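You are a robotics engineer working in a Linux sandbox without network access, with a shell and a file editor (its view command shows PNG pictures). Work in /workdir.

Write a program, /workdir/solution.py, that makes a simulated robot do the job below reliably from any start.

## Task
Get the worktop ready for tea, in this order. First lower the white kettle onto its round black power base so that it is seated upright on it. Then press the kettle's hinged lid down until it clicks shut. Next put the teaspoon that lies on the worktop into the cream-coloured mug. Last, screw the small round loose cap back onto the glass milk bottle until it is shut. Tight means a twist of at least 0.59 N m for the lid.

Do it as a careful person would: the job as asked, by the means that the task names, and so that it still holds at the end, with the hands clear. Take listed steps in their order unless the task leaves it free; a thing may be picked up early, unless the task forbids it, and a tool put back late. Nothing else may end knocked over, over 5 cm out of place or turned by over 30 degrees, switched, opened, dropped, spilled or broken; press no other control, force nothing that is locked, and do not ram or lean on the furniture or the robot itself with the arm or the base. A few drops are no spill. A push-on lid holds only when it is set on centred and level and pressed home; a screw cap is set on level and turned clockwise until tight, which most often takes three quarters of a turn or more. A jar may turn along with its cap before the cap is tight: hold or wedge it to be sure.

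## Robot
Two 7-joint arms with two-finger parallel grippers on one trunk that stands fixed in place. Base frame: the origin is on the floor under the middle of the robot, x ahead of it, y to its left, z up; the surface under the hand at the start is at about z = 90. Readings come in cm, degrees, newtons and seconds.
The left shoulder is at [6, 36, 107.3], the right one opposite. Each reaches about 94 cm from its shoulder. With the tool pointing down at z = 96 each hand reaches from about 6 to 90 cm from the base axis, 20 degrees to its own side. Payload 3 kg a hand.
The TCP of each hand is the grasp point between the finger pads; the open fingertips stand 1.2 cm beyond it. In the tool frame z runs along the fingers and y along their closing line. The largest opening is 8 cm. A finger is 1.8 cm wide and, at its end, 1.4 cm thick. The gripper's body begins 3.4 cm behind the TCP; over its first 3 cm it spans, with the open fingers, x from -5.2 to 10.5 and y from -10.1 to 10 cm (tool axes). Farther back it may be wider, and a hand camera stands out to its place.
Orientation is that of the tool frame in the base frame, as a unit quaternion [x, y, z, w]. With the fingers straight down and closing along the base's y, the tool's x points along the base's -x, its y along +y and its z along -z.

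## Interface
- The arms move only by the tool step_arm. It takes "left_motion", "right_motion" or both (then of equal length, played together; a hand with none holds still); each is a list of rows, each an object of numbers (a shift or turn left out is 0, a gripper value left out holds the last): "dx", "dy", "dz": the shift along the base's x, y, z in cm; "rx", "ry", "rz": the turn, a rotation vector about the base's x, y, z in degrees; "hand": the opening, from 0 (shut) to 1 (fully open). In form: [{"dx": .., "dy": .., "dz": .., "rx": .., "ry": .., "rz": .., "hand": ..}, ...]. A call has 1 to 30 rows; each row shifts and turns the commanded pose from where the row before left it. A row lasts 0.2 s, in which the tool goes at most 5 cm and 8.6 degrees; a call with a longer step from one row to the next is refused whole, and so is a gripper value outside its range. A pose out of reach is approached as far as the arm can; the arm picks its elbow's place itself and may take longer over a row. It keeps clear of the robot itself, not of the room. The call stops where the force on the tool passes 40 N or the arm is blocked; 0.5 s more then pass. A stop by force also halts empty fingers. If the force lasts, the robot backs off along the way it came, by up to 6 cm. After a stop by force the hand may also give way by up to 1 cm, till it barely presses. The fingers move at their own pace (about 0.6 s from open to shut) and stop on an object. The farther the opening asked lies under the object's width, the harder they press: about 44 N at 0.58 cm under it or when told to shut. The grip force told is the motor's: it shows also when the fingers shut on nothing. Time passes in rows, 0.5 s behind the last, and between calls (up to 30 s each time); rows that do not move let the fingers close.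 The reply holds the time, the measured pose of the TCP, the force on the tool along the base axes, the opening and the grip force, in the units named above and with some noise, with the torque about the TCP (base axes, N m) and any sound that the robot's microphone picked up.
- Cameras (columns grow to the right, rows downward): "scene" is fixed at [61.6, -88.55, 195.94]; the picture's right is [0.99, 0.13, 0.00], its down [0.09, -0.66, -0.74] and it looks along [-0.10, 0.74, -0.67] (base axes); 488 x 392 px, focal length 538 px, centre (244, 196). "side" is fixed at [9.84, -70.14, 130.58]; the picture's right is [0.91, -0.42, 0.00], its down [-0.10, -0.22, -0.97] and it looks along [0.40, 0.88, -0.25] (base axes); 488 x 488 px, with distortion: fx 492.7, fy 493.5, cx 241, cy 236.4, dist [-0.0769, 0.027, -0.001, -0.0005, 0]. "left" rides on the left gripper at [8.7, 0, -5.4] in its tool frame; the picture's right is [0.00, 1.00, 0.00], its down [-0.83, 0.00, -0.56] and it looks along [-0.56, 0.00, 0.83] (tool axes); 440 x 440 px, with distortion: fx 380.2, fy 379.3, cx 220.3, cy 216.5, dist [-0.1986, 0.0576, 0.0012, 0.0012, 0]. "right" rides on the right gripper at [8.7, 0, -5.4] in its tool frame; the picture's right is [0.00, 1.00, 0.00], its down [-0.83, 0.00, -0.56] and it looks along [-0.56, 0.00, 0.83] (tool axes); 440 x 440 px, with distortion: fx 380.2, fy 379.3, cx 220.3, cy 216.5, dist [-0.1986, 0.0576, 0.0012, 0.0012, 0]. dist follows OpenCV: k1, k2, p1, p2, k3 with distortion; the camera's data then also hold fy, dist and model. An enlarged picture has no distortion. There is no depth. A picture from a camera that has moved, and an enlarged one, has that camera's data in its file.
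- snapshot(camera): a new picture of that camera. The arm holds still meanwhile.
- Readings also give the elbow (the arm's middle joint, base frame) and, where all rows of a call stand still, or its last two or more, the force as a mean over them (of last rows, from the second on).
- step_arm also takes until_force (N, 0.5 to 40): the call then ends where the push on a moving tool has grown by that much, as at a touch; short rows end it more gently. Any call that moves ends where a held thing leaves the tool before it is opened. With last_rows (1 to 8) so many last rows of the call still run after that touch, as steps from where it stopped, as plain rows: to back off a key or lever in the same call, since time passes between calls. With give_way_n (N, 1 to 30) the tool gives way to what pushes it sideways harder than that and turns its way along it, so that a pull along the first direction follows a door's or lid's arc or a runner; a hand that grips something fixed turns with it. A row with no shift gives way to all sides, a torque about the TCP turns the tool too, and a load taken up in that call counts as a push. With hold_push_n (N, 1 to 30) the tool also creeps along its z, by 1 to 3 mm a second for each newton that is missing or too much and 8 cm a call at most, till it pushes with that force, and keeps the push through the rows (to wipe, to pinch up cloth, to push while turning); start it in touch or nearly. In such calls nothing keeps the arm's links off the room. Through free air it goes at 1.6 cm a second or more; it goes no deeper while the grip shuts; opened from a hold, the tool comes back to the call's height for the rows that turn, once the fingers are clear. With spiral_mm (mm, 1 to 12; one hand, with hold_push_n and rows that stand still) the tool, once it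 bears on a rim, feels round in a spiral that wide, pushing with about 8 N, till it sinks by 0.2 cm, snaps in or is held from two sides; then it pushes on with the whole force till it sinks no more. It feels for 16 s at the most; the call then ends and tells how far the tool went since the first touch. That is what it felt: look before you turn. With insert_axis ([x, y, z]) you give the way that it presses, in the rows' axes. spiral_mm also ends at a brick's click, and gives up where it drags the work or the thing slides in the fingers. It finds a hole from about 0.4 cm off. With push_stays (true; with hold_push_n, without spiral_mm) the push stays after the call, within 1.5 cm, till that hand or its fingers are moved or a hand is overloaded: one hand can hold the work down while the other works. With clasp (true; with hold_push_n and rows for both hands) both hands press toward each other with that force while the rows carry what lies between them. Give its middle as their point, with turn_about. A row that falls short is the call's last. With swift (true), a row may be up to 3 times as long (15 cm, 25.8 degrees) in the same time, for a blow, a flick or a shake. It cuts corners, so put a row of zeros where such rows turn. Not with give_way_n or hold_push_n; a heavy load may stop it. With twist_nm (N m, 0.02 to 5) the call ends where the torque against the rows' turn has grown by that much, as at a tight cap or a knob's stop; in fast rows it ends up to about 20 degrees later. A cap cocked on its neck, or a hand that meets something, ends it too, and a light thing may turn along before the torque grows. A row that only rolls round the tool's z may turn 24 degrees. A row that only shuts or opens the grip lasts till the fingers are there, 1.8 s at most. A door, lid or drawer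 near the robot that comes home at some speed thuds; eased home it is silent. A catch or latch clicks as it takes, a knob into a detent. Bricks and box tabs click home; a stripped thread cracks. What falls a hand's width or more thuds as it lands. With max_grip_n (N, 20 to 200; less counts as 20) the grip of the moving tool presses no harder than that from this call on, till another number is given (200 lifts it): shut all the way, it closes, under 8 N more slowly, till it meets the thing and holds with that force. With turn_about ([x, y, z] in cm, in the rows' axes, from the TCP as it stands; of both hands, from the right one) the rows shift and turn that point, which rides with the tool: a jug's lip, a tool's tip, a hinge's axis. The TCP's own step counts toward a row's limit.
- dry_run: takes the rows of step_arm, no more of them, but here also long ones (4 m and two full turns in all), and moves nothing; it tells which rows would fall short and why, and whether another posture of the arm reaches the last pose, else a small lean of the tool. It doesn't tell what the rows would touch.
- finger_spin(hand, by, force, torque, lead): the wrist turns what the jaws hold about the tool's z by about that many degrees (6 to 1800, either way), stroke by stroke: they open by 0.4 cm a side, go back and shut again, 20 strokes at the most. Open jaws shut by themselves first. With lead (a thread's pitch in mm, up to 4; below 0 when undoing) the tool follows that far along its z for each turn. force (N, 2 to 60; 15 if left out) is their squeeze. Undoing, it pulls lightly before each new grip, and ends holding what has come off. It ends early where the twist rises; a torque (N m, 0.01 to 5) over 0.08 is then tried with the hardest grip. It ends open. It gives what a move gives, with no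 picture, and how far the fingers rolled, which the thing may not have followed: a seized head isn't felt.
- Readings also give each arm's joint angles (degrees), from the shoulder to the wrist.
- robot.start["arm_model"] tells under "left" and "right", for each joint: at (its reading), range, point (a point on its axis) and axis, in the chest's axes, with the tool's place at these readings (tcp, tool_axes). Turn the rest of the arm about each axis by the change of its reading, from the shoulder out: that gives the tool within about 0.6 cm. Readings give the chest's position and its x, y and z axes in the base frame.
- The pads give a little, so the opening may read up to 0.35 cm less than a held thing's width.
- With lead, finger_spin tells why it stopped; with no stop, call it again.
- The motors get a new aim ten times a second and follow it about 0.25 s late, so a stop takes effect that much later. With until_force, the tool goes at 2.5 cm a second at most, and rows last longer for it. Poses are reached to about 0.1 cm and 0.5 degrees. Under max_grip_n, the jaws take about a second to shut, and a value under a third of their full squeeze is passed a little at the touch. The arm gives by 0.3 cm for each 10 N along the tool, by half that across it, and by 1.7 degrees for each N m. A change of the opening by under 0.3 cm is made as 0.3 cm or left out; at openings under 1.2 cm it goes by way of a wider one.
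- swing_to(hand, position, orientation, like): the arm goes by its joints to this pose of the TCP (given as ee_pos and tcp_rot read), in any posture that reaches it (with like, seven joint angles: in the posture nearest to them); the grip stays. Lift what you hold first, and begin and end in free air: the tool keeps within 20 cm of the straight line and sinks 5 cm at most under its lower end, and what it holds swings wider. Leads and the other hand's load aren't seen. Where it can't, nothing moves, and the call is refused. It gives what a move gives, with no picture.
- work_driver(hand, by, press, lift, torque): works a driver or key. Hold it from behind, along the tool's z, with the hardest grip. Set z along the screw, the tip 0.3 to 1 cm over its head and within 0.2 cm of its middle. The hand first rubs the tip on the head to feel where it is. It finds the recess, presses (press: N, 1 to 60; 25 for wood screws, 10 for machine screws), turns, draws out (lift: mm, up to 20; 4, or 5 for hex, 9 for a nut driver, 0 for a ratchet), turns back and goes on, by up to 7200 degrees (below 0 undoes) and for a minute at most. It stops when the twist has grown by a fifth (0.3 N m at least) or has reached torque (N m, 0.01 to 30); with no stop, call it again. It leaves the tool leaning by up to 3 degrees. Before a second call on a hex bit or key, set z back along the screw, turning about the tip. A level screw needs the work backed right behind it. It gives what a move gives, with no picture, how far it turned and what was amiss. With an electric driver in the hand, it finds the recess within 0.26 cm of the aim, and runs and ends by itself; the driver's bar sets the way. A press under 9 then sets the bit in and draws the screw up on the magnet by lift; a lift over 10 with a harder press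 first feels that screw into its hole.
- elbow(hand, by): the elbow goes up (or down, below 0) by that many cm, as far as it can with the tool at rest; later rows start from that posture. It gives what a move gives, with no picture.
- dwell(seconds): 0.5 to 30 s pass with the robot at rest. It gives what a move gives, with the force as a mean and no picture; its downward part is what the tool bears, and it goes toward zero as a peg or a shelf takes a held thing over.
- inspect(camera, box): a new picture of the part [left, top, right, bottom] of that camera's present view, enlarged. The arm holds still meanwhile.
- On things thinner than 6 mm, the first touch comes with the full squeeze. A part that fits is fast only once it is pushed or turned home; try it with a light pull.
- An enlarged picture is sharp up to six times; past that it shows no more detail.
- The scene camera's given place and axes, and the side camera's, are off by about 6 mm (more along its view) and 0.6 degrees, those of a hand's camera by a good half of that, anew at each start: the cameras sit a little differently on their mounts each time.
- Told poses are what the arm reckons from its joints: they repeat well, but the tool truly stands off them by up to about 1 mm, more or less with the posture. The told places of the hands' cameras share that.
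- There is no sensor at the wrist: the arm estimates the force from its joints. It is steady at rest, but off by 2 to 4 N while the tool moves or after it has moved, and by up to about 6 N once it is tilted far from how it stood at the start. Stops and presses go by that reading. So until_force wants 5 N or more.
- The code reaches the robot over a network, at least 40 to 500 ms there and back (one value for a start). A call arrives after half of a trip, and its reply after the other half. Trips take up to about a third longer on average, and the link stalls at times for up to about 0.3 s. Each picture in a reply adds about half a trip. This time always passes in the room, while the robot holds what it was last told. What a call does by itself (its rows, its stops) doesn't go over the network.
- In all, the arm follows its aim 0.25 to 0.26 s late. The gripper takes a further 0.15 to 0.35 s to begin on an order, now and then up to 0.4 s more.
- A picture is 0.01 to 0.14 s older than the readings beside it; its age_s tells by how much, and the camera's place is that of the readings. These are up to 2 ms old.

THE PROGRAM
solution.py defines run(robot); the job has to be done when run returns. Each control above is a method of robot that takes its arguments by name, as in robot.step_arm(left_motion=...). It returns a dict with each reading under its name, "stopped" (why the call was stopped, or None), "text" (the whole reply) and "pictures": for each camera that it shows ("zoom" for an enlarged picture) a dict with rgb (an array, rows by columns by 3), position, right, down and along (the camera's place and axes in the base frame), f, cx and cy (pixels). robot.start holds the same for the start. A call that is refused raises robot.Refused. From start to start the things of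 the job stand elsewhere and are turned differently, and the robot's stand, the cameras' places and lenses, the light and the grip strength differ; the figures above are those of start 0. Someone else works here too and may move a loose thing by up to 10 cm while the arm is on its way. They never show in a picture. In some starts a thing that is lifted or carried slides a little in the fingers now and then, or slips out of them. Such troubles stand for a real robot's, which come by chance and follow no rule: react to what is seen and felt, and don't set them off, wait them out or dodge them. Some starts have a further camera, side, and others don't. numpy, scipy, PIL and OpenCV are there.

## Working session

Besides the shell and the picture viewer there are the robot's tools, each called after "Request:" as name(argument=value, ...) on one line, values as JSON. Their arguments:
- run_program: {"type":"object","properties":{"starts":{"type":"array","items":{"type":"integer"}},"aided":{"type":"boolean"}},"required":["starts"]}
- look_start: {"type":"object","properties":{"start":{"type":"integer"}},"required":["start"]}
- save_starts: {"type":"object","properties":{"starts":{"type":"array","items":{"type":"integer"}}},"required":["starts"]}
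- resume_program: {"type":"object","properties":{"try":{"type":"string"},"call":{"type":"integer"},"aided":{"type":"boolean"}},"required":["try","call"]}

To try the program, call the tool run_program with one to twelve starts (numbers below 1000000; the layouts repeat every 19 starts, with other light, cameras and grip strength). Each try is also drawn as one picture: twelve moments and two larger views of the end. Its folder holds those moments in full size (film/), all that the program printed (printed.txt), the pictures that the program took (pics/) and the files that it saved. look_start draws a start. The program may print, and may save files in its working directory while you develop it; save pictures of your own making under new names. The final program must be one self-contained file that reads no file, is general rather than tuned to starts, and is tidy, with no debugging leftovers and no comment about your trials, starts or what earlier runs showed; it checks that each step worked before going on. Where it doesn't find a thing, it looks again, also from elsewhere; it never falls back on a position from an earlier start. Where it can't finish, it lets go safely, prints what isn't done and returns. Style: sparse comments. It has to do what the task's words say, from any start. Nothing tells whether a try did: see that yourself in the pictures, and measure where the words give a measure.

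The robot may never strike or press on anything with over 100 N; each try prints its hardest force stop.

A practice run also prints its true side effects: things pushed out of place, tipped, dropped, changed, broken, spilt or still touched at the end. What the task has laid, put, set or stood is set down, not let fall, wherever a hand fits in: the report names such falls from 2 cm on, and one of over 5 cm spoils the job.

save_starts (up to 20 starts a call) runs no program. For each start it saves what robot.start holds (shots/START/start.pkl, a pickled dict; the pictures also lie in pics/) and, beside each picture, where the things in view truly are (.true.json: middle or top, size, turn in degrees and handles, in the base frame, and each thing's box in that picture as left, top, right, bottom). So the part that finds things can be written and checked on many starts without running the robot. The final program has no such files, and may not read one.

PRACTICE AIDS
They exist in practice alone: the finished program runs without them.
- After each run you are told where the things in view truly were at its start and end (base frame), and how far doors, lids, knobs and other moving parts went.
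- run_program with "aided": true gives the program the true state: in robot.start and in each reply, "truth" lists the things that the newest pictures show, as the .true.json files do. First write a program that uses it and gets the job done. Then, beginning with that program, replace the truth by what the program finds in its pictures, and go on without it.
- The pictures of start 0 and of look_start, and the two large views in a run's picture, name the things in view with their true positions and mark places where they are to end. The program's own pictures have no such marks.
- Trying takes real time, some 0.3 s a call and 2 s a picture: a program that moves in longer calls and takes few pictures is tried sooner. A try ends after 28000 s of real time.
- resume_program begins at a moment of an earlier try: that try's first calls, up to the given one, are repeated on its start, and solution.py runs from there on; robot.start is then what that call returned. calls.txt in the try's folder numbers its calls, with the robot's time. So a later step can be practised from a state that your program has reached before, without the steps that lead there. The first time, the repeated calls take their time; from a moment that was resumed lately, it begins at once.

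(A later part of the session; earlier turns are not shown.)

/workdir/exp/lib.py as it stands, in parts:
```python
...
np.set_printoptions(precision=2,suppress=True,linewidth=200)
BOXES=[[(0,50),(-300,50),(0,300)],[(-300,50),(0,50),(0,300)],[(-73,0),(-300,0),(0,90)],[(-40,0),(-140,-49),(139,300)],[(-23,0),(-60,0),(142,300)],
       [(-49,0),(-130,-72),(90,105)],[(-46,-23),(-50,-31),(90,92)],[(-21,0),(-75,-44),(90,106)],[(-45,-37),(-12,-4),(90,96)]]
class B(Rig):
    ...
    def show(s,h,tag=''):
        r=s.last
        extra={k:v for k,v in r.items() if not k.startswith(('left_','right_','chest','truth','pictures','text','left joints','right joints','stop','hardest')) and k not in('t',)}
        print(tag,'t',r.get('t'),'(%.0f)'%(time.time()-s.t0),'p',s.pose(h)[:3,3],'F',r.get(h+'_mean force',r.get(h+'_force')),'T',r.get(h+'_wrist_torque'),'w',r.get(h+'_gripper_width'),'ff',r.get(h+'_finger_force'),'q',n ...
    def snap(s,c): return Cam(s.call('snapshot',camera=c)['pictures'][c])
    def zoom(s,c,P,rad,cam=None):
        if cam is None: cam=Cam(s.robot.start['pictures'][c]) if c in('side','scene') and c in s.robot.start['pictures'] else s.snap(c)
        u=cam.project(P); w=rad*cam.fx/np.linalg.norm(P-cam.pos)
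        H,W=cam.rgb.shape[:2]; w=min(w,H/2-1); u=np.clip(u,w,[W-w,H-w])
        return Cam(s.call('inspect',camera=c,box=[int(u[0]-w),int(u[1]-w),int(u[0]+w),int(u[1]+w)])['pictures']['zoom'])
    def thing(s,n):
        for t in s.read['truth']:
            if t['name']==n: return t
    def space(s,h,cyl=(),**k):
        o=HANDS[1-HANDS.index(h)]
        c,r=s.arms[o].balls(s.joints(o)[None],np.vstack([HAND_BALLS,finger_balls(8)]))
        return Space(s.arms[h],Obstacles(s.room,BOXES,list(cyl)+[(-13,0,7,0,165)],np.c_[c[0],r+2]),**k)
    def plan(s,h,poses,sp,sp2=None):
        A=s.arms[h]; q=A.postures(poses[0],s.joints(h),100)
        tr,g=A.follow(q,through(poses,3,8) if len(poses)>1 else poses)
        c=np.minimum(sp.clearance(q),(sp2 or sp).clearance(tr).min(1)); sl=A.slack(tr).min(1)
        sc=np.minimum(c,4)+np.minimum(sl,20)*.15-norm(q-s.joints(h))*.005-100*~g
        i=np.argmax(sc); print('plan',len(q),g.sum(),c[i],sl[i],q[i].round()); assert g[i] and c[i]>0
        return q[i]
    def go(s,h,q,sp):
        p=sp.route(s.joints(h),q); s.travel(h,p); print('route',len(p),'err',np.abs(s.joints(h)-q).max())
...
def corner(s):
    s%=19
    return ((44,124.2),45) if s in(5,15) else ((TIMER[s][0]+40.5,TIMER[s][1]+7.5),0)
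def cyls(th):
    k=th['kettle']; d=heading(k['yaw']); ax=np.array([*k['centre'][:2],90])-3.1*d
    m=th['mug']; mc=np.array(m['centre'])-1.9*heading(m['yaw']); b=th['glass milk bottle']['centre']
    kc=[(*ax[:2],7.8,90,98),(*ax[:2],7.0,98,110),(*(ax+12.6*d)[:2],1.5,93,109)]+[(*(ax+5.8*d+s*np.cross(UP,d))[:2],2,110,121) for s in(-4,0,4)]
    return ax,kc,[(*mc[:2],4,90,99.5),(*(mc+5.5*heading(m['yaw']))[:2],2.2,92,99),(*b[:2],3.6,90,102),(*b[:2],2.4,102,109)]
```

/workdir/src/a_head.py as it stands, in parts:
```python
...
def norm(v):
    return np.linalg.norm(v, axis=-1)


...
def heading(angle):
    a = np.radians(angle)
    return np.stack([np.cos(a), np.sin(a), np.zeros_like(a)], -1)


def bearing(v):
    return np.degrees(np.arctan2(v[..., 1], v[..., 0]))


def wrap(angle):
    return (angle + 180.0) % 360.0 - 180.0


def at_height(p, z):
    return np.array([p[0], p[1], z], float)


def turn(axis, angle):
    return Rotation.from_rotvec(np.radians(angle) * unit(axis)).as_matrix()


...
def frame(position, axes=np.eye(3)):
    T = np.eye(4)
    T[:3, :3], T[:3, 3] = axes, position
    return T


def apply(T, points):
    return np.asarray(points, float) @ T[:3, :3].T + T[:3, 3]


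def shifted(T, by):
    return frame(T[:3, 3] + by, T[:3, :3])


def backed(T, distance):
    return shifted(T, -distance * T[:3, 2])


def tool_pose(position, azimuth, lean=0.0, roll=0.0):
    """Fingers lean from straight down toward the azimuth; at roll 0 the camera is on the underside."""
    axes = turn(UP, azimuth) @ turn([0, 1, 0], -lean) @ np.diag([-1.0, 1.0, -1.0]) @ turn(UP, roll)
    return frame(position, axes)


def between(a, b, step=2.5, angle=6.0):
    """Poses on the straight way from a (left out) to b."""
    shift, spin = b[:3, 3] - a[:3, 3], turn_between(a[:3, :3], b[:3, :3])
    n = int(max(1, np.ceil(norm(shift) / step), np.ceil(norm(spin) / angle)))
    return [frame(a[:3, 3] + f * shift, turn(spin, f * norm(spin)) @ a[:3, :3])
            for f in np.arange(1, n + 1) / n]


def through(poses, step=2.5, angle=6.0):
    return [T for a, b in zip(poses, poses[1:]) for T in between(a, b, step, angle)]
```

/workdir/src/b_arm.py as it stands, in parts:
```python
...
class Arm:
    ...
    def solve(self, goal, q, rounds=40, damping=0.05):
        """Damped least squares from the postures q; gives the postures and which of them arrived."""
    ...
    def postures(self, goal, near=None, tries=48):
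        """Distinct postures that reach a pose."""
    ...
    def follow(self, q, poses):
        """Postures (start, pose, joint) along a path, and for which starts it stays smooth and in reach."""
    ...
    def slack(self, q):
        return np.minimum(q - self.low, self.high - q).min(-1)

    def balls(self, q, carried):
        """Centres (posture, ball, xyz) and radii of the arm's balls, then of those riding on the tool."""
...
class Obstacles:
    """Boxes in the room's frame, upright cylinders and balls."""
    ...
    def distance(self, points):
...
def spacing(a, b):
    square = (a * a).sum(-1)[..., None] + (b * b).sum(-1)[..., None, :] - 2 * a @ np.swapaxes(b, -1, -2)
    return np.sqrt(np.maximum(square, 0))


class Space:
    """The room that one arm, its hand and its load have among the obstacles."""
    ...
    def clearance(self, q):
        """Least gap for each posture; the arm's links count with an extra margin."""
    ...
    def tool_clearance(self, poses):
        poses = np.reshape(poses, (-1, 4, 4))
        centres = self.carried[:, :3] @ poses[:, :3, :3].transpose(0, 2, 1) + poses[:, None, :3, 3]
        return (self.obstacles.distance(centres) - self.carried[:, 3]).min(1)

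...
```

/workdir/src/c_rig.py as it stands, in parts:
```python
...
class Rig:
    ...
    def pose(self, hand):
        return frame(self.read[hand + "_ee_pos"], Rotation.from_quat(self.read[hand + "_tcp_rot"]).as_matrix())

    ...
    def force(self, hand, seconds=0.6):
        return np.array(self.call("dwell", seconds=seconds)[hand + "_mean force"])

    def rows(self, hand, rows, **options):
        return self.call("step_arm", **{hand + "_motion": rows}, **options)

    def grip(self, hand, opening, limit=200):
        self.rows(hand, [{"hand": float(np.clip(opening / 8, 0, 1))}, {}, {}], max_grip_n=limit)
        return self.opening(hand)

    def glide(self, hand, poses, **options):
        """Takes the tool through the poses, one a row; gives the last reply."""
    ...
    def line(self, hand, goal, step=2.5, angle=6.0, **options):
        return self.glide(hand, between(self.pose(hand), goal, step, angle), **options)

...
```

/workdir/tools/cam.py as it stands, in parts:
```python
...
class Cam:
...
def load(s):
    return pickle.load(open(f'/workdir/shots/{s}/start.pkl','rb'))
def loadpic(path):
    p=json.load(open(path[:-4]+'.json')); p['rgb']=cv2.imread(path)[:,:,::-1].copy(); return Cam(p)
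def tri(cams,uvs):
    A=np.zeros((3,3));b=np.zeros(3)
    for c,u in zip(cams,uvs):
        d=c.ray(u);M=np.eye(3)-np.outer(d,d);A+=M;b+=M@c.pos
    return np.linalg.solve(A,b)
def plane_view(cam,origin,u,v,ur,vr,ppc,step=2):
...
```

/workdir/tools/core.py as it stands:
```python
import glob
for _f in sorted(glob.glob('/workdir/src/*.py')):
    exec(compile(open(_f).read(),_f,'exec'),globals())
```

View /workdir/viz/a.png

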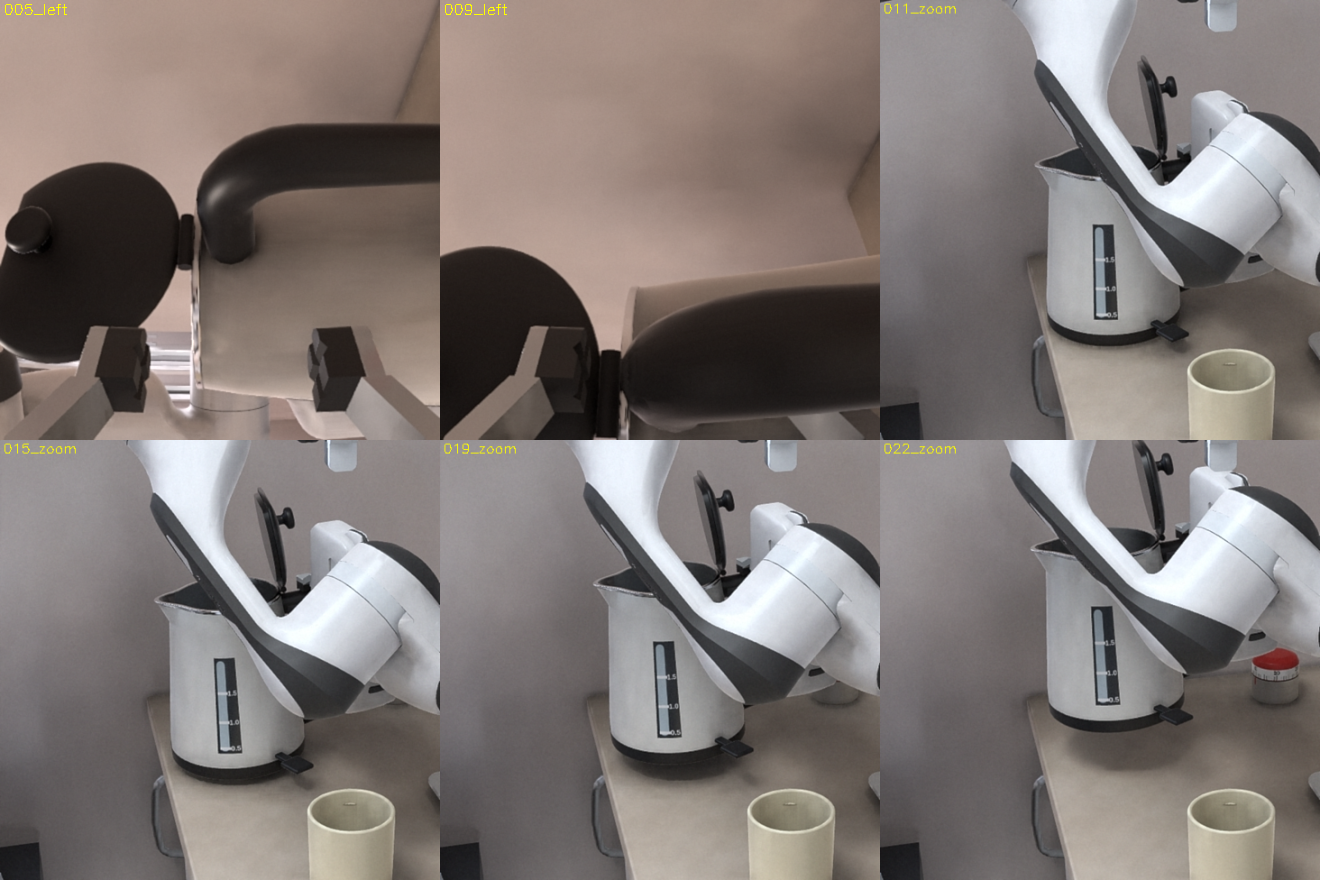

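```bash
cd /workdir; cat > tools/scan1.py <<'E'
import sys; sys.path.insert(0,'/workdir/exp')
from lib import *
from cam import load
import json,glob
def truth(s):
    th={}
    for f in glob.glob(f'/workdir/shots/{s}/pics/*.true.json'):
        for t in json.load(open(f))['things']: th[t['name']]=t
    return th
KB=np.array([(*(6.2*heading(a))[:2],1.6,1.6) for a in range(0,360,36)]+[(0,0,8,7.5),(0,0,14,6.8),(-6.5,0,19,1.5),(5.5,0,26,5.5),(12.7,0,6,1.4),(12.5,0,11,1.4),(5.6,-9.6,2.3,1.7)])
if __name__=='__main__':
  for s in range(19):
    d=load(s); th=truth(s); A=Arm(d['arm_model']['left'],np.array(d['chest position']),True)
    c,ang=corner(s); room=frame([*c,0],turn(UP,ang)); ax,kc,oc=cyls(th); yaw=th['kettle']['yaw']; base=np.array(th['kettle base']['top'])
    pole=[(-13,0,7,0,165)]
    K0=frame(ax,turn(UP,yaw)); res=[]; t0=time.time(); ng=0
    for al in (-80,-60,60,80):
      for roll in (90,-90):
        g=tool_pose([9,0,18],al+180,90,roll); G=K0@g
        sp=Space(A,Obstacles(room,BOXES,kc+oc+pole),4.6,fingers=False)
        q=A.postures(backed(G,7),tries=60)
        if not len(q): continue
        tr,ok=A.follow(q,through([backed(G,7),G,shifted(G,9*UP)],3,8)); cl=sp.clearance(tr[:,:3]).min(1)
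        ok&=(cl>0.3)&(A.slack(tr).min(1)>3)
        if not ok.any(): continue
        ng+=1
        q=tr[ok,-1]
        load_=np.c_[apply(np.linalg.inv(g),KB[:,:3]),KB[:,3]]
        sp=Space(A,Obstacles(room,BOXES,oc+pole),2.5,load_)
        best=None
        for az in bearing(base-A.shoulder)+np.array([-45,-25,0,25,45]):
          dy=wrap(az-(yaw+al+180))
          for dyy in (dy,):
           for early in (0,1):
            Ks=[]
            n=int(max(norm(base-ax)/4,abs(dyy)/8))+1+early*5
            for f in np.arange(1,n+1)/n:
                fr=min(1,f*2) if early else f
                Ks.append(frame(at_height(ax+(base-ax)*f,99),turn(UP,yaw+dyy*fr))@g)
            Ks+=between(Ks[-1],shifted(Ks[-1],-6.5*UP),4)
            if sp.tool_clearance(Ks).min()<0.3: continue
            tr,ok=A.follow(q,Ks); cl=sp.clearance(tr).min(1); sl=A.slack(tr).min(1); ok&=(cl>0.3)&(sl>2)
            if ok.any():
                i=np.argmax(np.where(ok,cl,-9))
                if best is None or cl[i]>best[0]: best=(round(cl[i],1),int(sl[i]),int(az),early)
        if best: res.append((al,roll,*map(float,best)))
    print(s,'yaw',yaw,'grasps',ng,res,'%.0fs'%(time.time()-t0),flush=True)
E
python3 tools/scan1.py
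```

```text
0 yaw 114.0 grasps 0 [] 0s
1 yaw 100.0 grasps 2 [] 0s
2 yaw 3.0 grasps 0 [] 0s
3 yaw 82.0 grasps 0 [] 0s
4 yaw 38.0 grasps 2 [(-60, 90, 2.5, 35.0, 25.0, 0.0), (-60, -90, 2.5, 26.0, 25.0, 0.0)] 1s
5 yaw 130.0 grasps 0 [] 0s
6 yaw -27.0 grasps 2 [(-60, 90, 2.5, 24.0, 27.0, 0.0), (-60, -90, 2.5, 28.0, 27.0, 0.0)] 1s
7 yaw -176.0 grasps 2 [] 0s
8 yaw 117.0 grasps 0 [] 0s
9 yaw -91.0 grasps 2 [(60, 90, 1.8, 42.0, 50.0, 0.0), (60, -90, 1.8, 12.0, 50.0, 0.0)] 0s
10 yaw -165.0 grasps 2 [(60, 90, 2.5, 21.0, 20.0, 0.0), (60, -90, 2.5, 21.0, 20.0, 0.0)] 0s
11 yaw 112.0 grasps 0 [] 0s
12 yaw 76.0 grasps 0 [] 0s
13 yaw -62.0 grasps 2 [(-60, 90, 2.5, 35.0, 30.0, 0.0), (-60, -90, 2.5, 35.0, 30.0, 0.0)] 1s
14 yaw 70.0 grasps 0 [] 0s
15 yaw 20.0 grasps 2 [(-60, 90, 2.5, 26.0, 83.0, 0.0), (-60, -90, 2.5, 8.0, 83.0, 0.0)] 1s
16 yaw 43.0 grasps 2 [(-60, 90, 2.5, 12.0, 25.0, 0.0), (-60, -90, 2.5, 11.0, 25.0, 1.0)] 1s
17 yaw -4.0 grasps 2 [(-60, 90, 2.5, 39.0, 28.0, 0.0), (-60, -90, 2.5, 39.0, 28.0, 0.0)] 1s
18 yaw -90.0 grasps 4 [] 0s
```

```bash
cd /workdir; cat > solution.py <<'E'
import sys; sys.path.insert(0,'/workdir/exp')
from lib import *
def run(robot):
    b=B(robot,*corner(0)); h='left'
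    k=b.thing('kettle'); d=heading(k['yaw']); ax,kc,oc=cyls({t['name']:t for t in robot.start['truth']})
    def kt(): 
        b.zoom('side',ax+13*UP,25); k=b.thing('kettle'); print('   kettle',np.array(k['centre'])-3.1*heading(k['yaw']),k['yaw'],k['tilt'],b.thing('kettle lid')['now'])
    K0=frame(ax,turn(UP,k['yaw']))
    g=tool_pose([0,-6.05,17.9],0,20,0); g[:3,:3]=turn([1,0,0],-5)@g[:3,:3]
    G=K0@g
    rot=[frame(ax,turn(UP,k['yaw']-a))@g for a in np.arange(0,85,4)]
    sp=b.space(h,kc+oc,opening=4)
    b.grip(h,4)
    q=b.plan(h,[backed(G,8)]+rot,sp,b.space(h,oc))
    b.go(h,q,sp); b.show(h,'pre'); b.snap(h)
    b.line(h,G,1); b.force(h); b.show(h,'at'); b.snap(h)
    b.grip(h,0); b.show(h,'grip'); kt()
    b.glide(h,rot); b.show(h,'turned'); kt()
    for i in range(2):
        b.line(h,shifted(b.pose(h),UP*[1,2,4][i]),0.5); b.force(h); b.show(h,'lift'); kt()
    b.force(h,5); b.show(h,'lift'); kt()
    b.line(h,rot[-1],0.5,until_force=14); b.show(h,'down'); kt()
    b.grip(h,4); b.show(h,'open'); kt()
    b.line(h,backed(rot[-1],9))
E
```

```text
(no output)
```

Request:
run_program(starts=[0], aided=true)

```text
start 0: the program ran to its end; ended at 46 s after 26 calls; force stops 0; side effects: none; picture: runs/007_start0/film.png
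truly, at the start (base frame, cm): kettle middle [48.3, 34.6, 99.8], turned 114.0 degrees; kettle base top [85.2, 36.8, 91.7], turned 149.0 degrees; kettle lid middle [47.4, 36.5, 115.6], turned to 81.8 degrees (shut 0.0, open 82.0); teaspoon middle [44.7, -17.2, 90.7], turned -94.0 degrees; mug middle [41.9, 8.4, 94.7], turned -83.0 degrees; glass milk bottle middle [71.6, 1.5, 99.4], turned 88.0 degrees; crockery cupboard light button middle [83.4, -3.0, 140.6], slid to -0.0 (shut 0.0, open 0.2)
truly, at the end (base frame, cm): kettle middle [52.3, 32.9, 99.8], turned 30.0 degrees; kettle base top [85.2, 36.8, 91.7], turned 149.0 degrees; kettle lid middle [54.2, 34.1, 115.6], turned to 82.0 degrees (shut 0.0, open 82.0); teaspoon middle [44.7, -17.2, 90.7], turned -94.0 degrees; mug middle [41.9, 8.4, 94.7], turned -83.0 degrees; glass milk bottle middle [71.6, 1.5, 99.4], turned 88.0 degrees; kettle switch middle [59.2, 25.8, 92.2], turned to 0.0 degrees (shut 0.0, open 14.0); kitchen scale tare button middle [66.9, 9.5, 91.9], slid to -0.0 (shut 0.0, open 0.2); dial middle [69.0, 48.0, 94.8], turned to 0.0 degrees (shut 0.0, open 355.0); kitchen scale middle [75.5, 15.0, 90.9], turned -90.0 degrees; kitchen timer middle [69.0, 48.0, 91.7], turned -75.0 degrees; crockery cupboard light button middle [83.4, -3.0, 140.6], slid to -0.0 (shut 0.0, open 0.2)
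truly, parts that move: kettle lid turns from 0 (shut) to 82 (open) degrees: 81.8 at the start, 81.8 to 82 on the way, 82 at the end; crockery cupboard light button slides from 0 (shut) to 2 (open) mm: -0 at the start, -0 to -0 on the way, -0 at the end; kettle switch turns from 0 (shut) to 14 (open) degrees: 0 at the start, 0 to 0 on the way, 0 at the end; dial turns from 0 (shut) to 355 (open) degrees: 0 at the start, 0 to 0 on the way, 0 at the end; kitchen scale tare button slides from 0 (shut) to 2 (open) mm: -0 at the start, -0 to -0 on the way, -0 at the end
plan 14 7 2.101883150467807 27.462288270467724 [-84. -53.  71. 113.  29.  86.  92.]
route 4 err 1.782478254910309
pre t 10.4 (14) p [ 55.61  31.45 115.42] F [0.6, -0.9, 2.5] T [-0.11, 0.06, 0.07] w 4.01 ff 0.1 q [-83, -51, 71, 113, 27, 85, 93] 
at t 15.3 (20) p [ 55.08  34.27 107.86] F [0.16, -0.65, 1.8] T [-0.18, 0.08, 0.04] w 4.01 ff 0.1 q [-83, -52, 76, 123, 31, 75, 92] 
grip t 17.9 (24) p [ 55.02  34.25 107.83] F [-0.8, -1.18, 1.85] T [-0.05, -0.01, 0.14] w 0.29 ff 44.0 q [-83, -52, 76, 124, 31, 74, 92] 
   kettle [49.76 31.77 99.8 ] 114.0 0 81.9
turned t 23.9 (36) p [ 52.65  26.59 107.82] F [1.6, -0.7, 2.1] T [-0.06, 0.08, 0.05] w 0.29 ff 44.0 q [-46, -38, 57, 144, 34, 43, 20] 
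   kettle [49.82 31.55 99.8 ] 30.0 0 81.9
lift t 27.4 (43) p [ 52.62  26.57 108.9 ] F [-1.02, -2.21, -8.09] T [-0.49, 0.09, 0.01] w 0.29 ff 43.6 q [-46, -38, 56, 142, 32, 46, 20] 
   kettle [ 49.62  31.55 100.9 ] 30.0 1 81.8
lift t 31.3 (49) p [ 52.64  26.54 110.88] F [0.35, -0.99, -7.81] T [-0.44, 0.19, 0.07] w 0.29 ff 43.5 q [-45, -40, 54, 141, 31, 48, 20] 
   kettle [ 49.72  31.55 102.9 ] 30.0 1 81.8
lift t 37.9 (59) p [ 52.64  26.54 110.87] F [0.42, -0.91, -7.84] T [-0.46, 0.19, 0.06] w 0.29 ff 43.9 q [-45, -40, 54, 141, 31, 48, 20] 
   kettle [ 49.72  31.55 102.9 ] 30.0 1 81.8
down t 40.7 (65) p [ 52.54  26.53 107.89] F [-0.1, -2.0, -6.0] T [-0.47, 0.08, 0.02] w 0.29 ff 43.8 q [-45, -38, 57, 144, 33, 44, 20] 
   kettle [49.62 31.45 99.9 ] 30.0 0 81.8
open t 43.3 (68) p [ 52.55  26.53 107.91] F [-0.66, -1.68, 0.69] T [0.21, 0.09, 0.02] w 3.98 ff 0.0 q [-46, -38, 57, 144, 32, 44, 20] 
   kettle [49.62 31.35 99.8 ] 30.0 0 82.0
```

```bash
cd /workdir; cat > solution.py <<'E'
import sys; sys.path.insert(0,'/workdir/exp')
from lib import *
def run(robot):
    b=B(robot,*corner(4)); h='right'
    th={t['name']:t for t in robot.start['truth']}
    ax,kc,oc=cyls(th); bt=np.array(th['glass milk bottle']['centre']); bt[2]=108.8
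    cap=np.array([50,-17,91.4])
    def kt(): 
        b.zoom('side',bt-3*UP,7)
        for n in('lid','glass milk bottle'): print('    ',b.thing(n))
    G=tool_pose(cap,0); P=tool_pose(bt+[0,0,0.4],-60)
    sp=b.space(h,kc+oc)
    q=b.plan(h,[shifted(G,12*UP),G,shifted(G,25*UP),shifted(P,5*UP),P],sp,b.space(h,kc))
    b.go(h,q,sp); b.show(h,'pre'); c=b.snap(h); b.zoom(h,cap,3.5,c); print(b.thing('lid'))
    b.line(h,G,1.5); b.show(h,'at'); b.snap(h)
    b.grip(h,0,20); b.show(h,'grip')
    b.glide(h,through([G,shifted(G,25*UP),shifted(P,6*UP)])); b.force(h); b.show(h,'over'); c=b.snap(h); b.zoom(h,bt,3.5,c); kt()
    b.line(h,shifted(P,1.8*UP)); b.force(h); b.show(h,'over'); b.snap(h); kt()
    b.line(h,shifted(P,-1*UP),0.15,until_force=6); b.force(h); b.show(h,'touch'); kt()
    for i in range(12):
        b.rows(h,[{'rz':-10}]*3+[{},{}],hold_push_n=6,twist_nm=0.7); b.show(h,'turn %d'%(30*i+30))
        if i%3==2: kt()
        if b.last['stopped']: break
    kt()
    b.grip(h,6); b.line(h,shifted(b.pose(h),5*UP)); kt()
E
```

```text
(no output)
```

Request:
run_program(starts=[4], aided=true)

```text
start 4: the program crashed; ended at 0 s after 0 calls; force stops 0; side effects: none; picture: runs/008_start4/film.png
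truly, at the start (base frame, cm): kettle middle [43.1, 32.4, 99.8], turned 38.0 degrees; kettle base top [89.4, 36.2, 91.7], turned -23.0 degrees; kettle lid middle [44.7, 33.8, 115.6], turned to 81.8 degrees (shut 0.0, open 82.0); teaspoon middle [39.8, -8.1, 90.7], turned -150.0 degrees; mug middle [48.3, 7.7, 94.7], turned 50.0 degrees; glass milk bottle middle [61.2, -4.5, 99.4], turned -58.0 degrees; dial middle [64.0, 48.0, 94.8], turned to 0.0 degrees (shut 0.0, open 355.0); kettle switch middle [50.9, 26.4, 92.2], turned to 0.0 degrees (shut 0.0, open 14.0); kitchen timer middle [64.0, 48.0, 91.7], turned -75.0 degrees
truly, at the end (base frame, cm): kettle middle [43.1, 32.4, 99.8], turned 38.0 degrees; kettle base top [89.4, 36.2, 91.7], turned -23.0 degrees; kettle lid middle [44.7, 33.8, 115.6], turned to 81.8 degrees (shut 0.0, open 82.0); teaspoon middle [39.8, -8.1, 90.7], turned -150.0 degrees; mug middle [48.3, 7.7, 94.7], turned 50.0 degrees; glass milk bottle middle [61.2, -4.5, 99.4], turned -58.0 degrees; dial middle [64.0, 48.0, 94.8], turned to 0.0 degrees (shut 0.0, open 355.0); kettle switch middle [50.9, 26.4, 92.2], turned to 0.0 degrees (shut 0.0, open 14.0); kitchen timer middle [64.0, 48.0, 91.7], turned -75.0 degrees
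truly, parts that move: kettle lid turns from 0 (shut) to 82 (open) degrees: 81.8 at the start, 81.8 to 81.8 on the way, 81.8 at the end; dial turns from 0 (shut) to 355 (open) degrees: 0 at the start, 0 to 0 on the way, 0 at the end; kettle switch turns from 0 (shut) to 14 (open) degrees: 0 at the start, 0 to 0 on the way, 0 at the end
plan 23 19 -2.7030632404375394 28.471705525785765 [ 23.  -9.   0. 135.   0.  54.  23.]
Traceback (most recent call last):
  File "solution.py", line 13, in run
    q=b.plan(h,[shifted(G,12*UP),G,shifted(G,25*UP),shifted(P,5*UP),P],sp,b.space(h,kc))
  File "/workdir/exp/lib.py", line 36, in plan
    i=np.argmax(sc); print('plan',len(q),g.sum(),c[i],sl[i],q[i].round()); assert g[i] and c[i]>0
                                                                                  ^^^^^^^^^^^^^^^
AssertionError
```

```bash
cd /workdir; python3 - <<'E'
import sys; sys.path.insert(0,'/workdir/exp')
from lib import *
from cam import *
def C(s,c='side'):
    k=Cam(load(s)['pictures'][c]); k.pos=k.pos-[*corner(s)[0],0]; return k
print('cupboard',tri([C(0),C(12),C(4)],[(412.4,44),(307.6,117.2),(338.4,128.8)]))
print('shelf',tri([C(0),C(12),C(4)],[(315.6,43.2),(250.4,70),(330,108.8)]))
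print('handle',tri([C(12),C(4)],[(404,120),(382,100)]))
print('bracket low',tri([C(0),C(4)],[(387,105),(392,165)]))
print('plug',tri([C(0),C(12)],[(437,204),(344,207)]))
# base profile
c=loadpic('runs/003_start2/pics/005_zoom.png'); o=np.array([92,57,90.]); d=o-c.pos; d[2]=0; d/=np.linalg.norm(d)
a=plane_view(c,o,[d[1],-d[0],0],[0,0,1],(-11,11),(-5,7),40,1)
c=loadpic('runs/003_start2/pics/004_zoom.png'); o=np.array([42.9,2,90.]); 
b=plane_view(c,o,heading(-35),[0,0,1],(-11,11),(-2,4),40,1)
cv2.imwrite('viz/a.png',np.vstack([a,b]))
E
```

```text
cupboard [-32.96 -55.27 142.48]
shelf [-20.15  -3.71 149.38]
handle [-37.01 -95.85 148.04]
bracket low [  0.56  -9.49 131.9 ]
plug [ -2.6  -35.61 107.41]
```

View /workdir/viz/a.png

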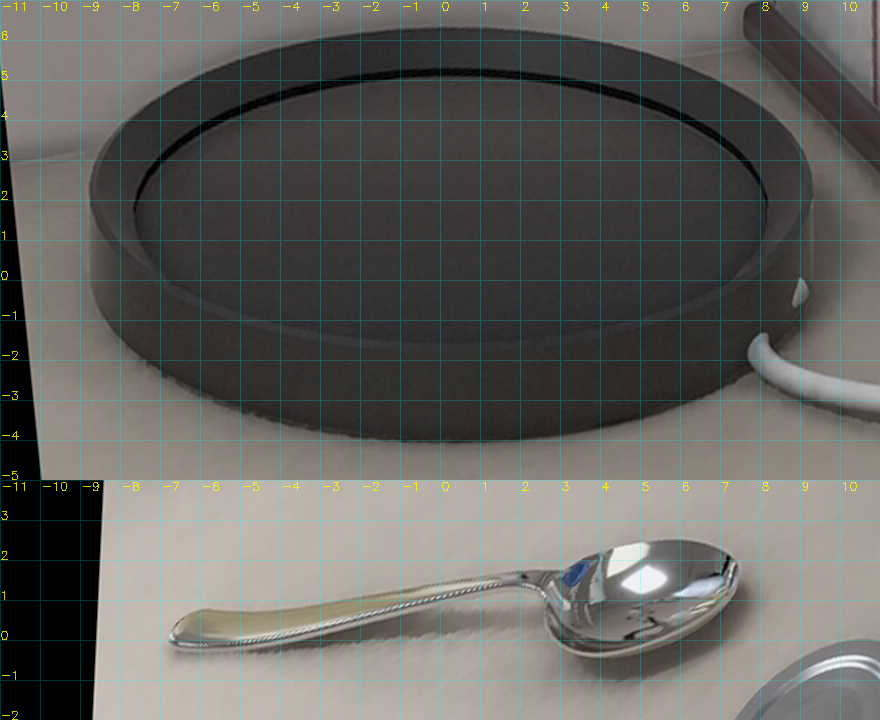

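```bash
cd /workdir; python3 - <<'E'
s=open('exp/lib.py').read()
s=s.replace("[(-40,0),(-140,-49),(139,300)],[(-23,0),(-60,0),(142,300)],","[(-33,0),(-140,-54),(142,300)],[(-29,0),(-140,-54),(140,300)],[(-38,0),(-140,-85),(146,300)],[(-21,0),(-60,0),(148,300)],[(-10,0),(-60,0),(131,300)],")
open('exp/lib.py','w').write(s)
E
```

```text
(no output)
```

Request:
run_program(starts=[4], aided=true)

```text
start 4: the program crashed; ended at 0 s after 0 calls; force stops 0; side effects: none; picture: runs/009_start4/film.png
truly, at the start (base frame, cm): kettle middle [43.1, 32.4, 99.8], turned 38.0 degrees; kettle base top [89.4, 36.2, 91.7], turned -23.0 degrees; kettle lid middle [44.7, 33.8, 115.6], turned to 81.8 degrees (shut 0.0, open 82.0); teaspoon middle [39.8, -8.1, 90.7], turned -150.0 degrees; mug middle [48.3, 7.7, 94.7], turned 50.0 degrees; glass milk bottle middle [61.2, -4.5, 99.4], turned -58.0 degrees; dial middle [64.0, 48.0, 94.8], turned to 0.0 degrees (shut 0.0, open 355.0); kettle switch middle [50.9, 26.4, 92.2], turned to 0.0 degrees (shut 0.0, open 14.0); kitchen timer middle [64.0, 48.0, 91.7], turned -75.0 degrees
truly, at the end (base frame, cm): kettle middle [43.1, 32.4, 99.8], turned 38.0 degrees; kettle base top [89.4, 36.2, 91.7], turned -23.0 degrees; kettle lid middle [44.7, 33.8, 115.6], turned to 81.8 degrees (shut 0.0, open 82.0); teaspoon middle [39.8, -8.1, 90.7], turned -150.0 degrees; mug middle [48.3, 7.7, 94.7], turned 50.0 degrees; glass milk bottle middle [61.2, -4.5, 99.4], turned -58.0 degrees; dial middle [64.0, 48.0, 94.8], turned to 0.0 degrees (shut 0.0, open 355.0); kettle switch middle [50.9, 26.4, 92.2], turned to 0.0 degrees (shut 0.0, open 14.0); kitchen timer middle [64.0, 48.0, 91.7], turned -75.0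 degrees
truly, parts that move: kettle lid turns from 0 (shut) to 82 (open) degrees: 81.8 at the start, 81.8 to 81.8 on the way, 81.8 at the end; dial turns from 0 (shut) to 355 (open) degrees: 0 at the start, 0 to 0 on the way, 0 at the end; kettle switch turns from 0 (shut) to 14 (open) degrees: 0 at the start, 0 to 0 on the way, 0 at the end
plan 23 19 -0.30920112893177354 28.471705525785765 [ 23.  -9.   0. 135.   0.  54.  23.]
Traceback (most recent call last):
  File "solution.py", line 13, in run
    q=b.plan(h,[shifted(G,12*UP),G,shifted(G,25*UP),shifted(P,5*UP),P],sp,b.space(h,kc))
  File "/workdir/exp/lib.py", line 36, in plan
    i=np.argmax(sc); print('plan',len(q),g.sum(),c[i],sl[i],q[i].round()); assert g[i] and c[i]>0
                                                                                  ^^^^^^^^^^^^^^^
AssertionError
```

```bash
cd /workdir; python3 - <<'E'
import sys; sys.path.insert(0,'/workdir/exp'); sys.path.insert(0,'/workdir/tools')
from lib import *
from cam import load
d=load(4); A=Arm(d['arm_model']['right'],np.array(d['chest position']),False)
G=tool_pose([50,-17,91.4],0); P=tool_pose([61.2,-4.5,109.2],-60)
tr,g=A.follow(np.array([[23,-9,0,135,0,54,23.]]),through([shifted(G,12*UP),G,shifted(G,25*UP),shifted(P,5*UP),P],3,8))
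sp=Space(A,Obstacles(frame([104.5,55.5,0]),BOXES))
c,r=A.balls(tr[0],sp.carried); g=sp.obstacles.distance(c)-r
print(sp.clearance(tr[0])); print(g[:,4:].min(1)); print(g[:,4:].argmin(1)+4); 
own=spacing(c[:,8:19],c[:,25:])-r[8:19,None]-r[25:]; print(own.min((1,2)))
E
sed -i 's/assert g\[i\] and c\[i\]>0/assert g[i] and c[i]>-0.5/' exp/lib.py
```

```text
[ 0.3   0.    0.   -0.31  0.    0.    0.04  1.95  4.5   5.16  6.81  8.98 11.39 10.81 10.25  9.73  9.39  8.67  7.34  6.03  4.75  5.72  7.1 ]
[ 0.3   0.    0.    0.    0.    0.    0.04  1.95  4.5   5.16  6.81  8.98 11.39 10.81 10.25  9.73  9.39  9.45  8.34  7.03  5.75  6.72  8.1 ]
[41 41 41 41 41 41 41 41 45 45 45 45 45 45 45 45 45 45 22 22 22 22 22]
[14.8  14.77 14.7  14.6  14.69 14.76 14.8  14.81 14.8  14.48 14.12 13.76 13.38 13.39 13.56 13.16 12.38 11.63 10.91 10.26  9.69  9.89 10.08]
```

Request:
run_program(starts=[4], aided=true)

```text
start 4: the program ran to its end; ended at 29 s after 24 calls; force stops 1, the hardest at 40 N; side effects: none; picture: runs/010_start4/film.png
truly, at the start (base frame, cm): kettle middle [43.1, 32.4, 99.8], turned 38.0 degrees; kettle base top [89.4, 36.2, 91.7], turned -23.0 degrees; kettle lid middle [44.7, 33.8, 115.6], turned to 81.8 degrees (shut 0.0, open 82.0); teaspoon middle [39.8, -8.1, 90.7], turned -150.0 degrees; mug middle [48.3, 7.7, 94.7], turned 50.0 degrees; glass milk bottle middle [61.2, -4.5, 99.4], turned -58.0 degrees; dial middle [64.0, 48.0, 94.8], turned to 0.0 degrees (shut 0.0, open 355.0); kettle switch middle [50.9, 26.4, 92.2], turned to 0.0 degrees (shut 0.0, open 14.0); kitchen timer middle [64.0, 48.0, 91.7], turned -75.0 degrees
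truly, at the end (base frame, cm): kettle middle [43.1, 32.4, 99.8], turned 38.0 degrees; kettle base top [89.4, 36.2, 91.7], turned -23.0 degrees; kettle lid middle [44.7, 33.8, 115.6], turned to 81.8 degrees (shut 0.0, open 82.0); teaspoon middle [39.8, -8.1, 90.7], turned -150.0 degrees; mug middle [48.3, 7.7, 94.7], turned 50.0 degrees; glass milk bottle middle [61.2, -4.4, 99.4], turned -58.0 degrees; lid middle [61.2, -4.4, 108.8], turned 179.0 degrees; kitchen scale tare button middle [61.9, 9.5, 91.9], slid to -0.0 (shut 0.0, open 0.2); kitchen scale middle [70.5, 15.0, 90.9], turned -90.0 degrees; mug middle [88.0, -12.0, 94.7], turned -120.0 degrees; kettle switch middle [50.9, 26.4, 92.2], turned to 0.0 degrees (shut 0.0, open 14.0); measuring jug middle [93.0, 2.0, 97.2], turned -120.0 degrees; dial middle [64.0, 48.0, 94.8], turned to 0.0 degrees (shut 0.0, open 355.0); washing up bowl middle [77.5, -36.0, 97.5], turned -90.0 degrees; kitchen timer middle [64.0, 48.0, 91.7], turned -75.0 degrees
truly, parts that move: kettle lid turns from 0 (shut) to 82 (open) degrees: 81.8 at the start, 81.8 to 81.8 on the way, 81.8 at the end; dial turns from 0 (shut) to 355 (open) degrees: 0 at the start, 0 to 0 on the way, 0 at the end; kettle switch turns from 0 (shut) to 14 (open) degrees: 0 at the start, 0 to 0 on the way, 0 at the end; top drawer slides from 0 (shut) to 475 (open) mm: 0 at the start, 0 to 0 on the way, 0 at the end; kitchen scale tare button slides from 0 (shut) to 2 (open) mm: -0 at the start, -0 to -0 on the way, -0 at the end; second drawer slides from 0 (shut) to 475 (open) mm: 0 at the start, 0 to 0 on the way, 0 at the end
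, -0.23, 0.79] T [-0.1, -0.31, -0.15] w 4.3 ff 18.7 q [22, 3, 2, 141, 0, 36, 24] 
over t 14.5 (26) p [ 61.25  -4.48 115.21] F [-0.74, -0.58, 0.91] T [-0.15, -0.15, -0.01] w 4.3 ff 18.1 q [23, 14, 7, 88, -2, 78, 90] 
     {'name': 'lid', 'centre': [61.2, -4.5, 114.4], 'size': [4.4, 4.4, 1.2], 'yaw': -150.0, 'tilt': 0, 'foot_top_z': [113.8, 115.0]}
     {'name': 'glass milk bottle', 'centre': [61.2, -4.5, 99.4], 'size': [7.2, 7.2, 18.8], 'yaw': -58.0, 'tilt': 0, 'foot_top_z': [90.0, 108.8]}
over t 17.5 (32) p [ 61.18  -4.54 111.  ] F [-0.91, 0.04, 0.05] T [-0.17, -0.09, 0.03] w 4.3 ff 18.5 q [23, 14, 7, 95, -2, 71, 91] 
     {'name': 'lid', 'centre': [61.2, -4.5, 110.2], 'size': [4.4, 4.4, 1.2], 'yaw': -150.0, 'tilt': 0, 'foot_top_z': [109.6, 110.8]}
     {'name': 'glass milk bottle', 'centre': [61.2, -4.5, 99.4], 'size': [7.2, 7.2, 18.8], 'yaw': -58.0, 'tilt': 0, 'foot_top_z': [90.0, 108.8]}
  STOPPED step_arm stopped in row 13 (right hand): the force on the tool changed by as much as was asked; the commanded pose now lies on the row's line, as far along as the tool got
touch t 22.4 (40) p [ 61.22  -4.51 109.65] F [0.69, -0.74, 0.28] T [-0.11, -0.01, -0.1] w 4.3 ff 18.5 q [23, 14, 7, 96, -2, 70, 91] 
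     {'name': 'lid', 'centre': [61.2, -4.5, 108.8], 'size': [4.4, 4.4, 1.2], 'yaw': -150.0, 'tilt': 0, 'foot_top_z': [108.2, 109.5]}
     {'name': 'glass milk bottle', 'centre': [61.2, -4.5, 99.4], 'size': [7.2, 7.2, 18.8], 'yaw': -58.0, 'tilt': 0, 'foot_top_z': [90.0, 108.8]}
turn 30 t 24.2 (44) p [ 61.22  -4.51 109.62] F [-1.02, 0.93, 5.71] T [-0.5, 0.02, -0.01] w 4.3 ff 18.9 q [30, 14, -1, 96, 0, 70, 120] 
  STOPPED step_arm stopped in row 2 (right hand): the force on the tool passed its limit at 40 N (the readings are from after the stop); the commanded pose is now the measured one
turn 60 t 25.2 (46) p [ 60.36  -2.88 109.29] F [0.1, -1.7, 1.3] T [-0.1, 0.02, -0.11] w 4.33 ff 20.2 q [44, 15, -15, 96, 7, 70, 120] 
     {'name': 'lid', 'centre': [60.4, -2.9, 109.0], 'size': [4.4, 4.4, 1.2], 'yaw': 179.0, 'tilt': 5, 'foot_top_z': [108.1, 109.8]}
     {'name': 'glass milk bottle', 'centre': [60.8, -3.7, 99.6], 'size': [7.2, 7.2, 18.8], 'yaw': -58.0, 'tilt': 5, 'foot_top_z': [89.9, 109.3]}
     {'name': 'lid', 'centre': [61.2, -4.4, 108.8], 'size': [4.4, 4.4, 1.2], 'yaw': 179.0, 'tilt': 0, 'foot_top_z': [108.2, 109.4]}
     {'name': 'glass milk bottle', 'centre': [61.2, -4.4, 99.4], 'size': [7.2, 7.2, 18.8], 'yaw': -58.0, 'tilt': 0, 'foot_top_z': [90.0, 108.8]}
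```

```bash
cd /workdir; python3 - <<'E'
s=open('solution.py').read()
s=s.replace("G=tool_pose(cap,0); P=tool_pose(bt+[0,0,0.4],-60)","G=tool_pose(cap,150); P=tool_pose(bt+[0,0,0.4],220)")
s=s.replace("q=b.plan(h,[shifted(G,12*UP),G,shifted(G,25*UP),shifted(P,5*UP),P],sp,b.space(h,kc))","q=b.arms[h].solve(shifted(G,12*UP),[[22,3,2,141,0,36,-126]])[0][0]")
s=s.replace("range(12)","range(10)").replace("if i%3==2: kt()","if i%2==1: kt()")
open('solution.py','w').write(s)
E
```

```text
(no output)
```

Request:
run_program(starts=[4], aided=true)

```text
start 4: the program ran to its end; ended at 49 s after 38 calls; force stops 0; side effects: none; picture: runs/011_start4/film.png
truly, at the start (base frame, cm): kettle middle [43.1, 32.4, 99.8], turned 38.0 degrees; kettle base top [89.4, 36.2, 91.7], turned -23.0 degrees; kettle lid middle [44.7, 33.8, 115.6], turned to 81.8 degrees (shut 0.0, open 82.0); teaspoon middle [39.8, -8.1, 90.7], turned -150.0 degrees; mug middle [48.3, 7.7, 94.7], turned 50.0 degrees; glass milk bottle middle [61.2, -4.5, 99.4], turned -58.0 degrees; dial middle [64.0, 48.0, 94.8], turned to 0.0 degrees (shut 0.0, open 355.0); kettle switch middle [50.9, 26.4, 92.2], turned to 0.0 degrees (shut 0.0, open 14.0); kitchen timer middle [64.0, 48.0, 91.7], turned -75.0 degrees
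truly, at the end (base frame, cm): kettle middle [43.1, 32.4, 99.8], turned 38.0 degrees; kettle base top [89.4, 36.2, 91.7], turned -23.0 degrees; kettle lid middle [44.7, 33.8, 115.6], turned to 81.8 degrees (shut 0.0, open 82.0); teaspoon middle [39.8, -8.1, 90.7], turned -150.0 degrees; mug middle [48.3, 7.7, 94.7], turned 50.0 degrees; glass milk bottle middle [61.2, -4.5, 99.4], turned -110.0 degrees; lid middle [61.2, -4.5, 108.6], turned 43.0 degrees; kitchen scale tare button middle [61.9, 9.5, 91.9], slid to -0.0 (shut 0.0, open 0.2); kitchen scale middle [70.5, 15.0, 90.9], turned -90.0 degrees; mug middle [88.0, -12.0, 94.7], turned -120.0 degrees; measuring jug middle [93.0, 2.0, 97.2], turned -120.0 degrees; washing up bowl middle [77.5, -36.0, 97.5], turned -90.0 degrees; kettle switch middle [50.9, 26.4, 92.2], turned to 0.0 degrees (shut 0.0, open 14.0); dial middle [64.0, 48.0, 94.8], turned to 0.0 degrees (shut 0.0, open 355.0); kitchen timer middle [64.0, 48.0, 91.7], turned -75.0 degrees
truly, parts that move: kettle lid turns from 0 (shut) to 82 (open) degrees: 81.8 at the start, 81.8 to 81.8 on the way, 81.8 at the end; dial turns from 0 (shut) to 355 (open) degrees: 0 at the start, 0 to 0 on the way, 0 at the end; kettle switch turns from 0 (shut) to 14 (open) degrees: 0 at the start, 0 to 0 on the way, 0 at the end; kitchen scale tare button slides from 0 (shut) to 2 (open) mm: -0 at the start, -0 to -0 on the way, -0 at the end; top drawer slides from 0 (shut) to 475 (open) mm: 0 at the start, 0 to 0 on the way, 0 at the end; second drawer slides from 0 (shut) to 475 (open) mm: 0 at the start, 0 to 0 on the way, 0 at the end
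] 
     {'name': 'lid', 'centre': [61.2, -4.5, 108.7], 'size': [4.4, 4.4, 1.2], 'yaw': -138.0, 'tilt': 0, 'foot_top_z': [108.1, 109.3]}
     {'name': 'glass milk bottle', 'centre': [61.2, -4.5, 99.4], 'size': [7.2, 7.2, 18.8], 'yaw': -58.0, 'tilt': 0, 'foot_top_z': [90.0, 108.8]}
turn 150 t 35.3 (81) p [ 61.19  -4.49 109.62] F [-1.03, 0.19, 4.95] T [-0.39, 0.12, -0.04] w 4.28 ff 16.8 q [36, 15, -6, 96, 1, 70, -41] 
turn 180 t 36.9 (87) p [ 61.2   -4.47 109.56] F [-0.44, 0.01, 4.97] T [-0.2, 0.02, 0.19] w 4.28 ff 17.0 q [38, 15, -9, 96, 2, 70, -11] 
     {'name': 'lid', 'centre': [61.2, -4.5, 108.6], 'size': [4.4, 4.4, 1.2], 'yaw': 162.0, 'tilt': 0, 'foot_top_z': [108.0, 109.3]}
     {'name': 'glass milk bottle', 'centre': [61.2, -4.5, 99.4], 'size': [7.2, 7.2, 18.8], 'yaw': -58.0, 'tilt': 0, 'foot_top_z': [90.0, 108.8]}
turn 210 t 38.9 (94) p [ 61.19  -4.46 109.53] F [-0.14, -1.21, 6.58] T [-0.24, 0.09, -0.09] w 4.28 ff 16.9 q [40, 15, -11, 96, 3, 70, 18] 
turn 240 t 40.7 (100) p [ 61.18  -4.47 109.53] F [-0.66, -0.85, 6.65] T [-0.24, 0.01, -0.11] w 4.28 ff 17.7 q [41, 15, -13, 96, 3, 70, 48] 
     {'name': 'lid', 'centre': [61.2, -4.5, 108.6], 'size': [4.4, 4.4, 1.2], 'yaw': 102.0, 'tilt': 0, 'foot_top_z': [108.0, 109.2]}
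     {'name': 'glass milk bottle', 'centre': [61.2, -4.5, 99.4], 'size': [7.2, 7.2, 18.8], 'yaw': -58.0, 'tilt': 0, 'foot_top_z': [90.0, 108.8]}
turn 270 t 42.5 (107) p [ 61.22  -4.48 109.52] F [-0.22, -0.43, 7.03] T [-0.13, 0.04, 0.11] w 4.28 ff 17.0 q [44, 15, -16, 96, 4, 70, 77] 
turn 300 t 44.2 (114) p [ 61.19  -4.53 109.51] F [-1.14, -0.51, 7.41] T [-0.39, -0.15, -0.16] w 4.28 ff 17.5 q [46, 15, -18, 96, 5, 70, 107] 
     {'name': 'lid', 'centre': [61.2, -4.5, 108.6], 'size': [4.4, 4.4, 1.2], 'yaw': 43.0, 'tilt': 0, 'foot_top_z': [108.0, 109.2]}
     {'name': 'glass milk bottle', 'centre': [61.2, -4.5, 99.4], 'size': [7.2, 7.2, 18.8], 'yaw': -110.0, 'tilt': 0, 'foot_top_z': [90.0, 108.8]}
     {'name': 'lid', 'centre': [61.2, -4.5, 108.6], 'size': [4.4, 4.4, 1.2], 'yaw': 43.0, 'tilt': 0, 'foot_top_z': [108.0, 109.2]}
     {'name': 'glass milk bottle', 'centre': [61.2, -4.5, 99.4], 'size': [7.2, 7.2, 18.8], 'yaw': -110.0, 'tilt': 0, 'foot_top_z': [90.0, 108.8]}
     {'name': 'lid', 'centre': [61.2, -4.5, 108.6], 'size': [4.4, 4.4, 1.2], 'yaw': 43.0, 'tilt': 0, 'foot_top_z': [108.0, 109.2]}
     {'name': 'glass milk bottle', 'centre': [61.2, -4.5, 99.4], 'size': [7.2, 7.2, 18.8], 'yaw': -110.0, 'tilt': 0, 'foot_top_z': [90.0, 108.8]}
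```

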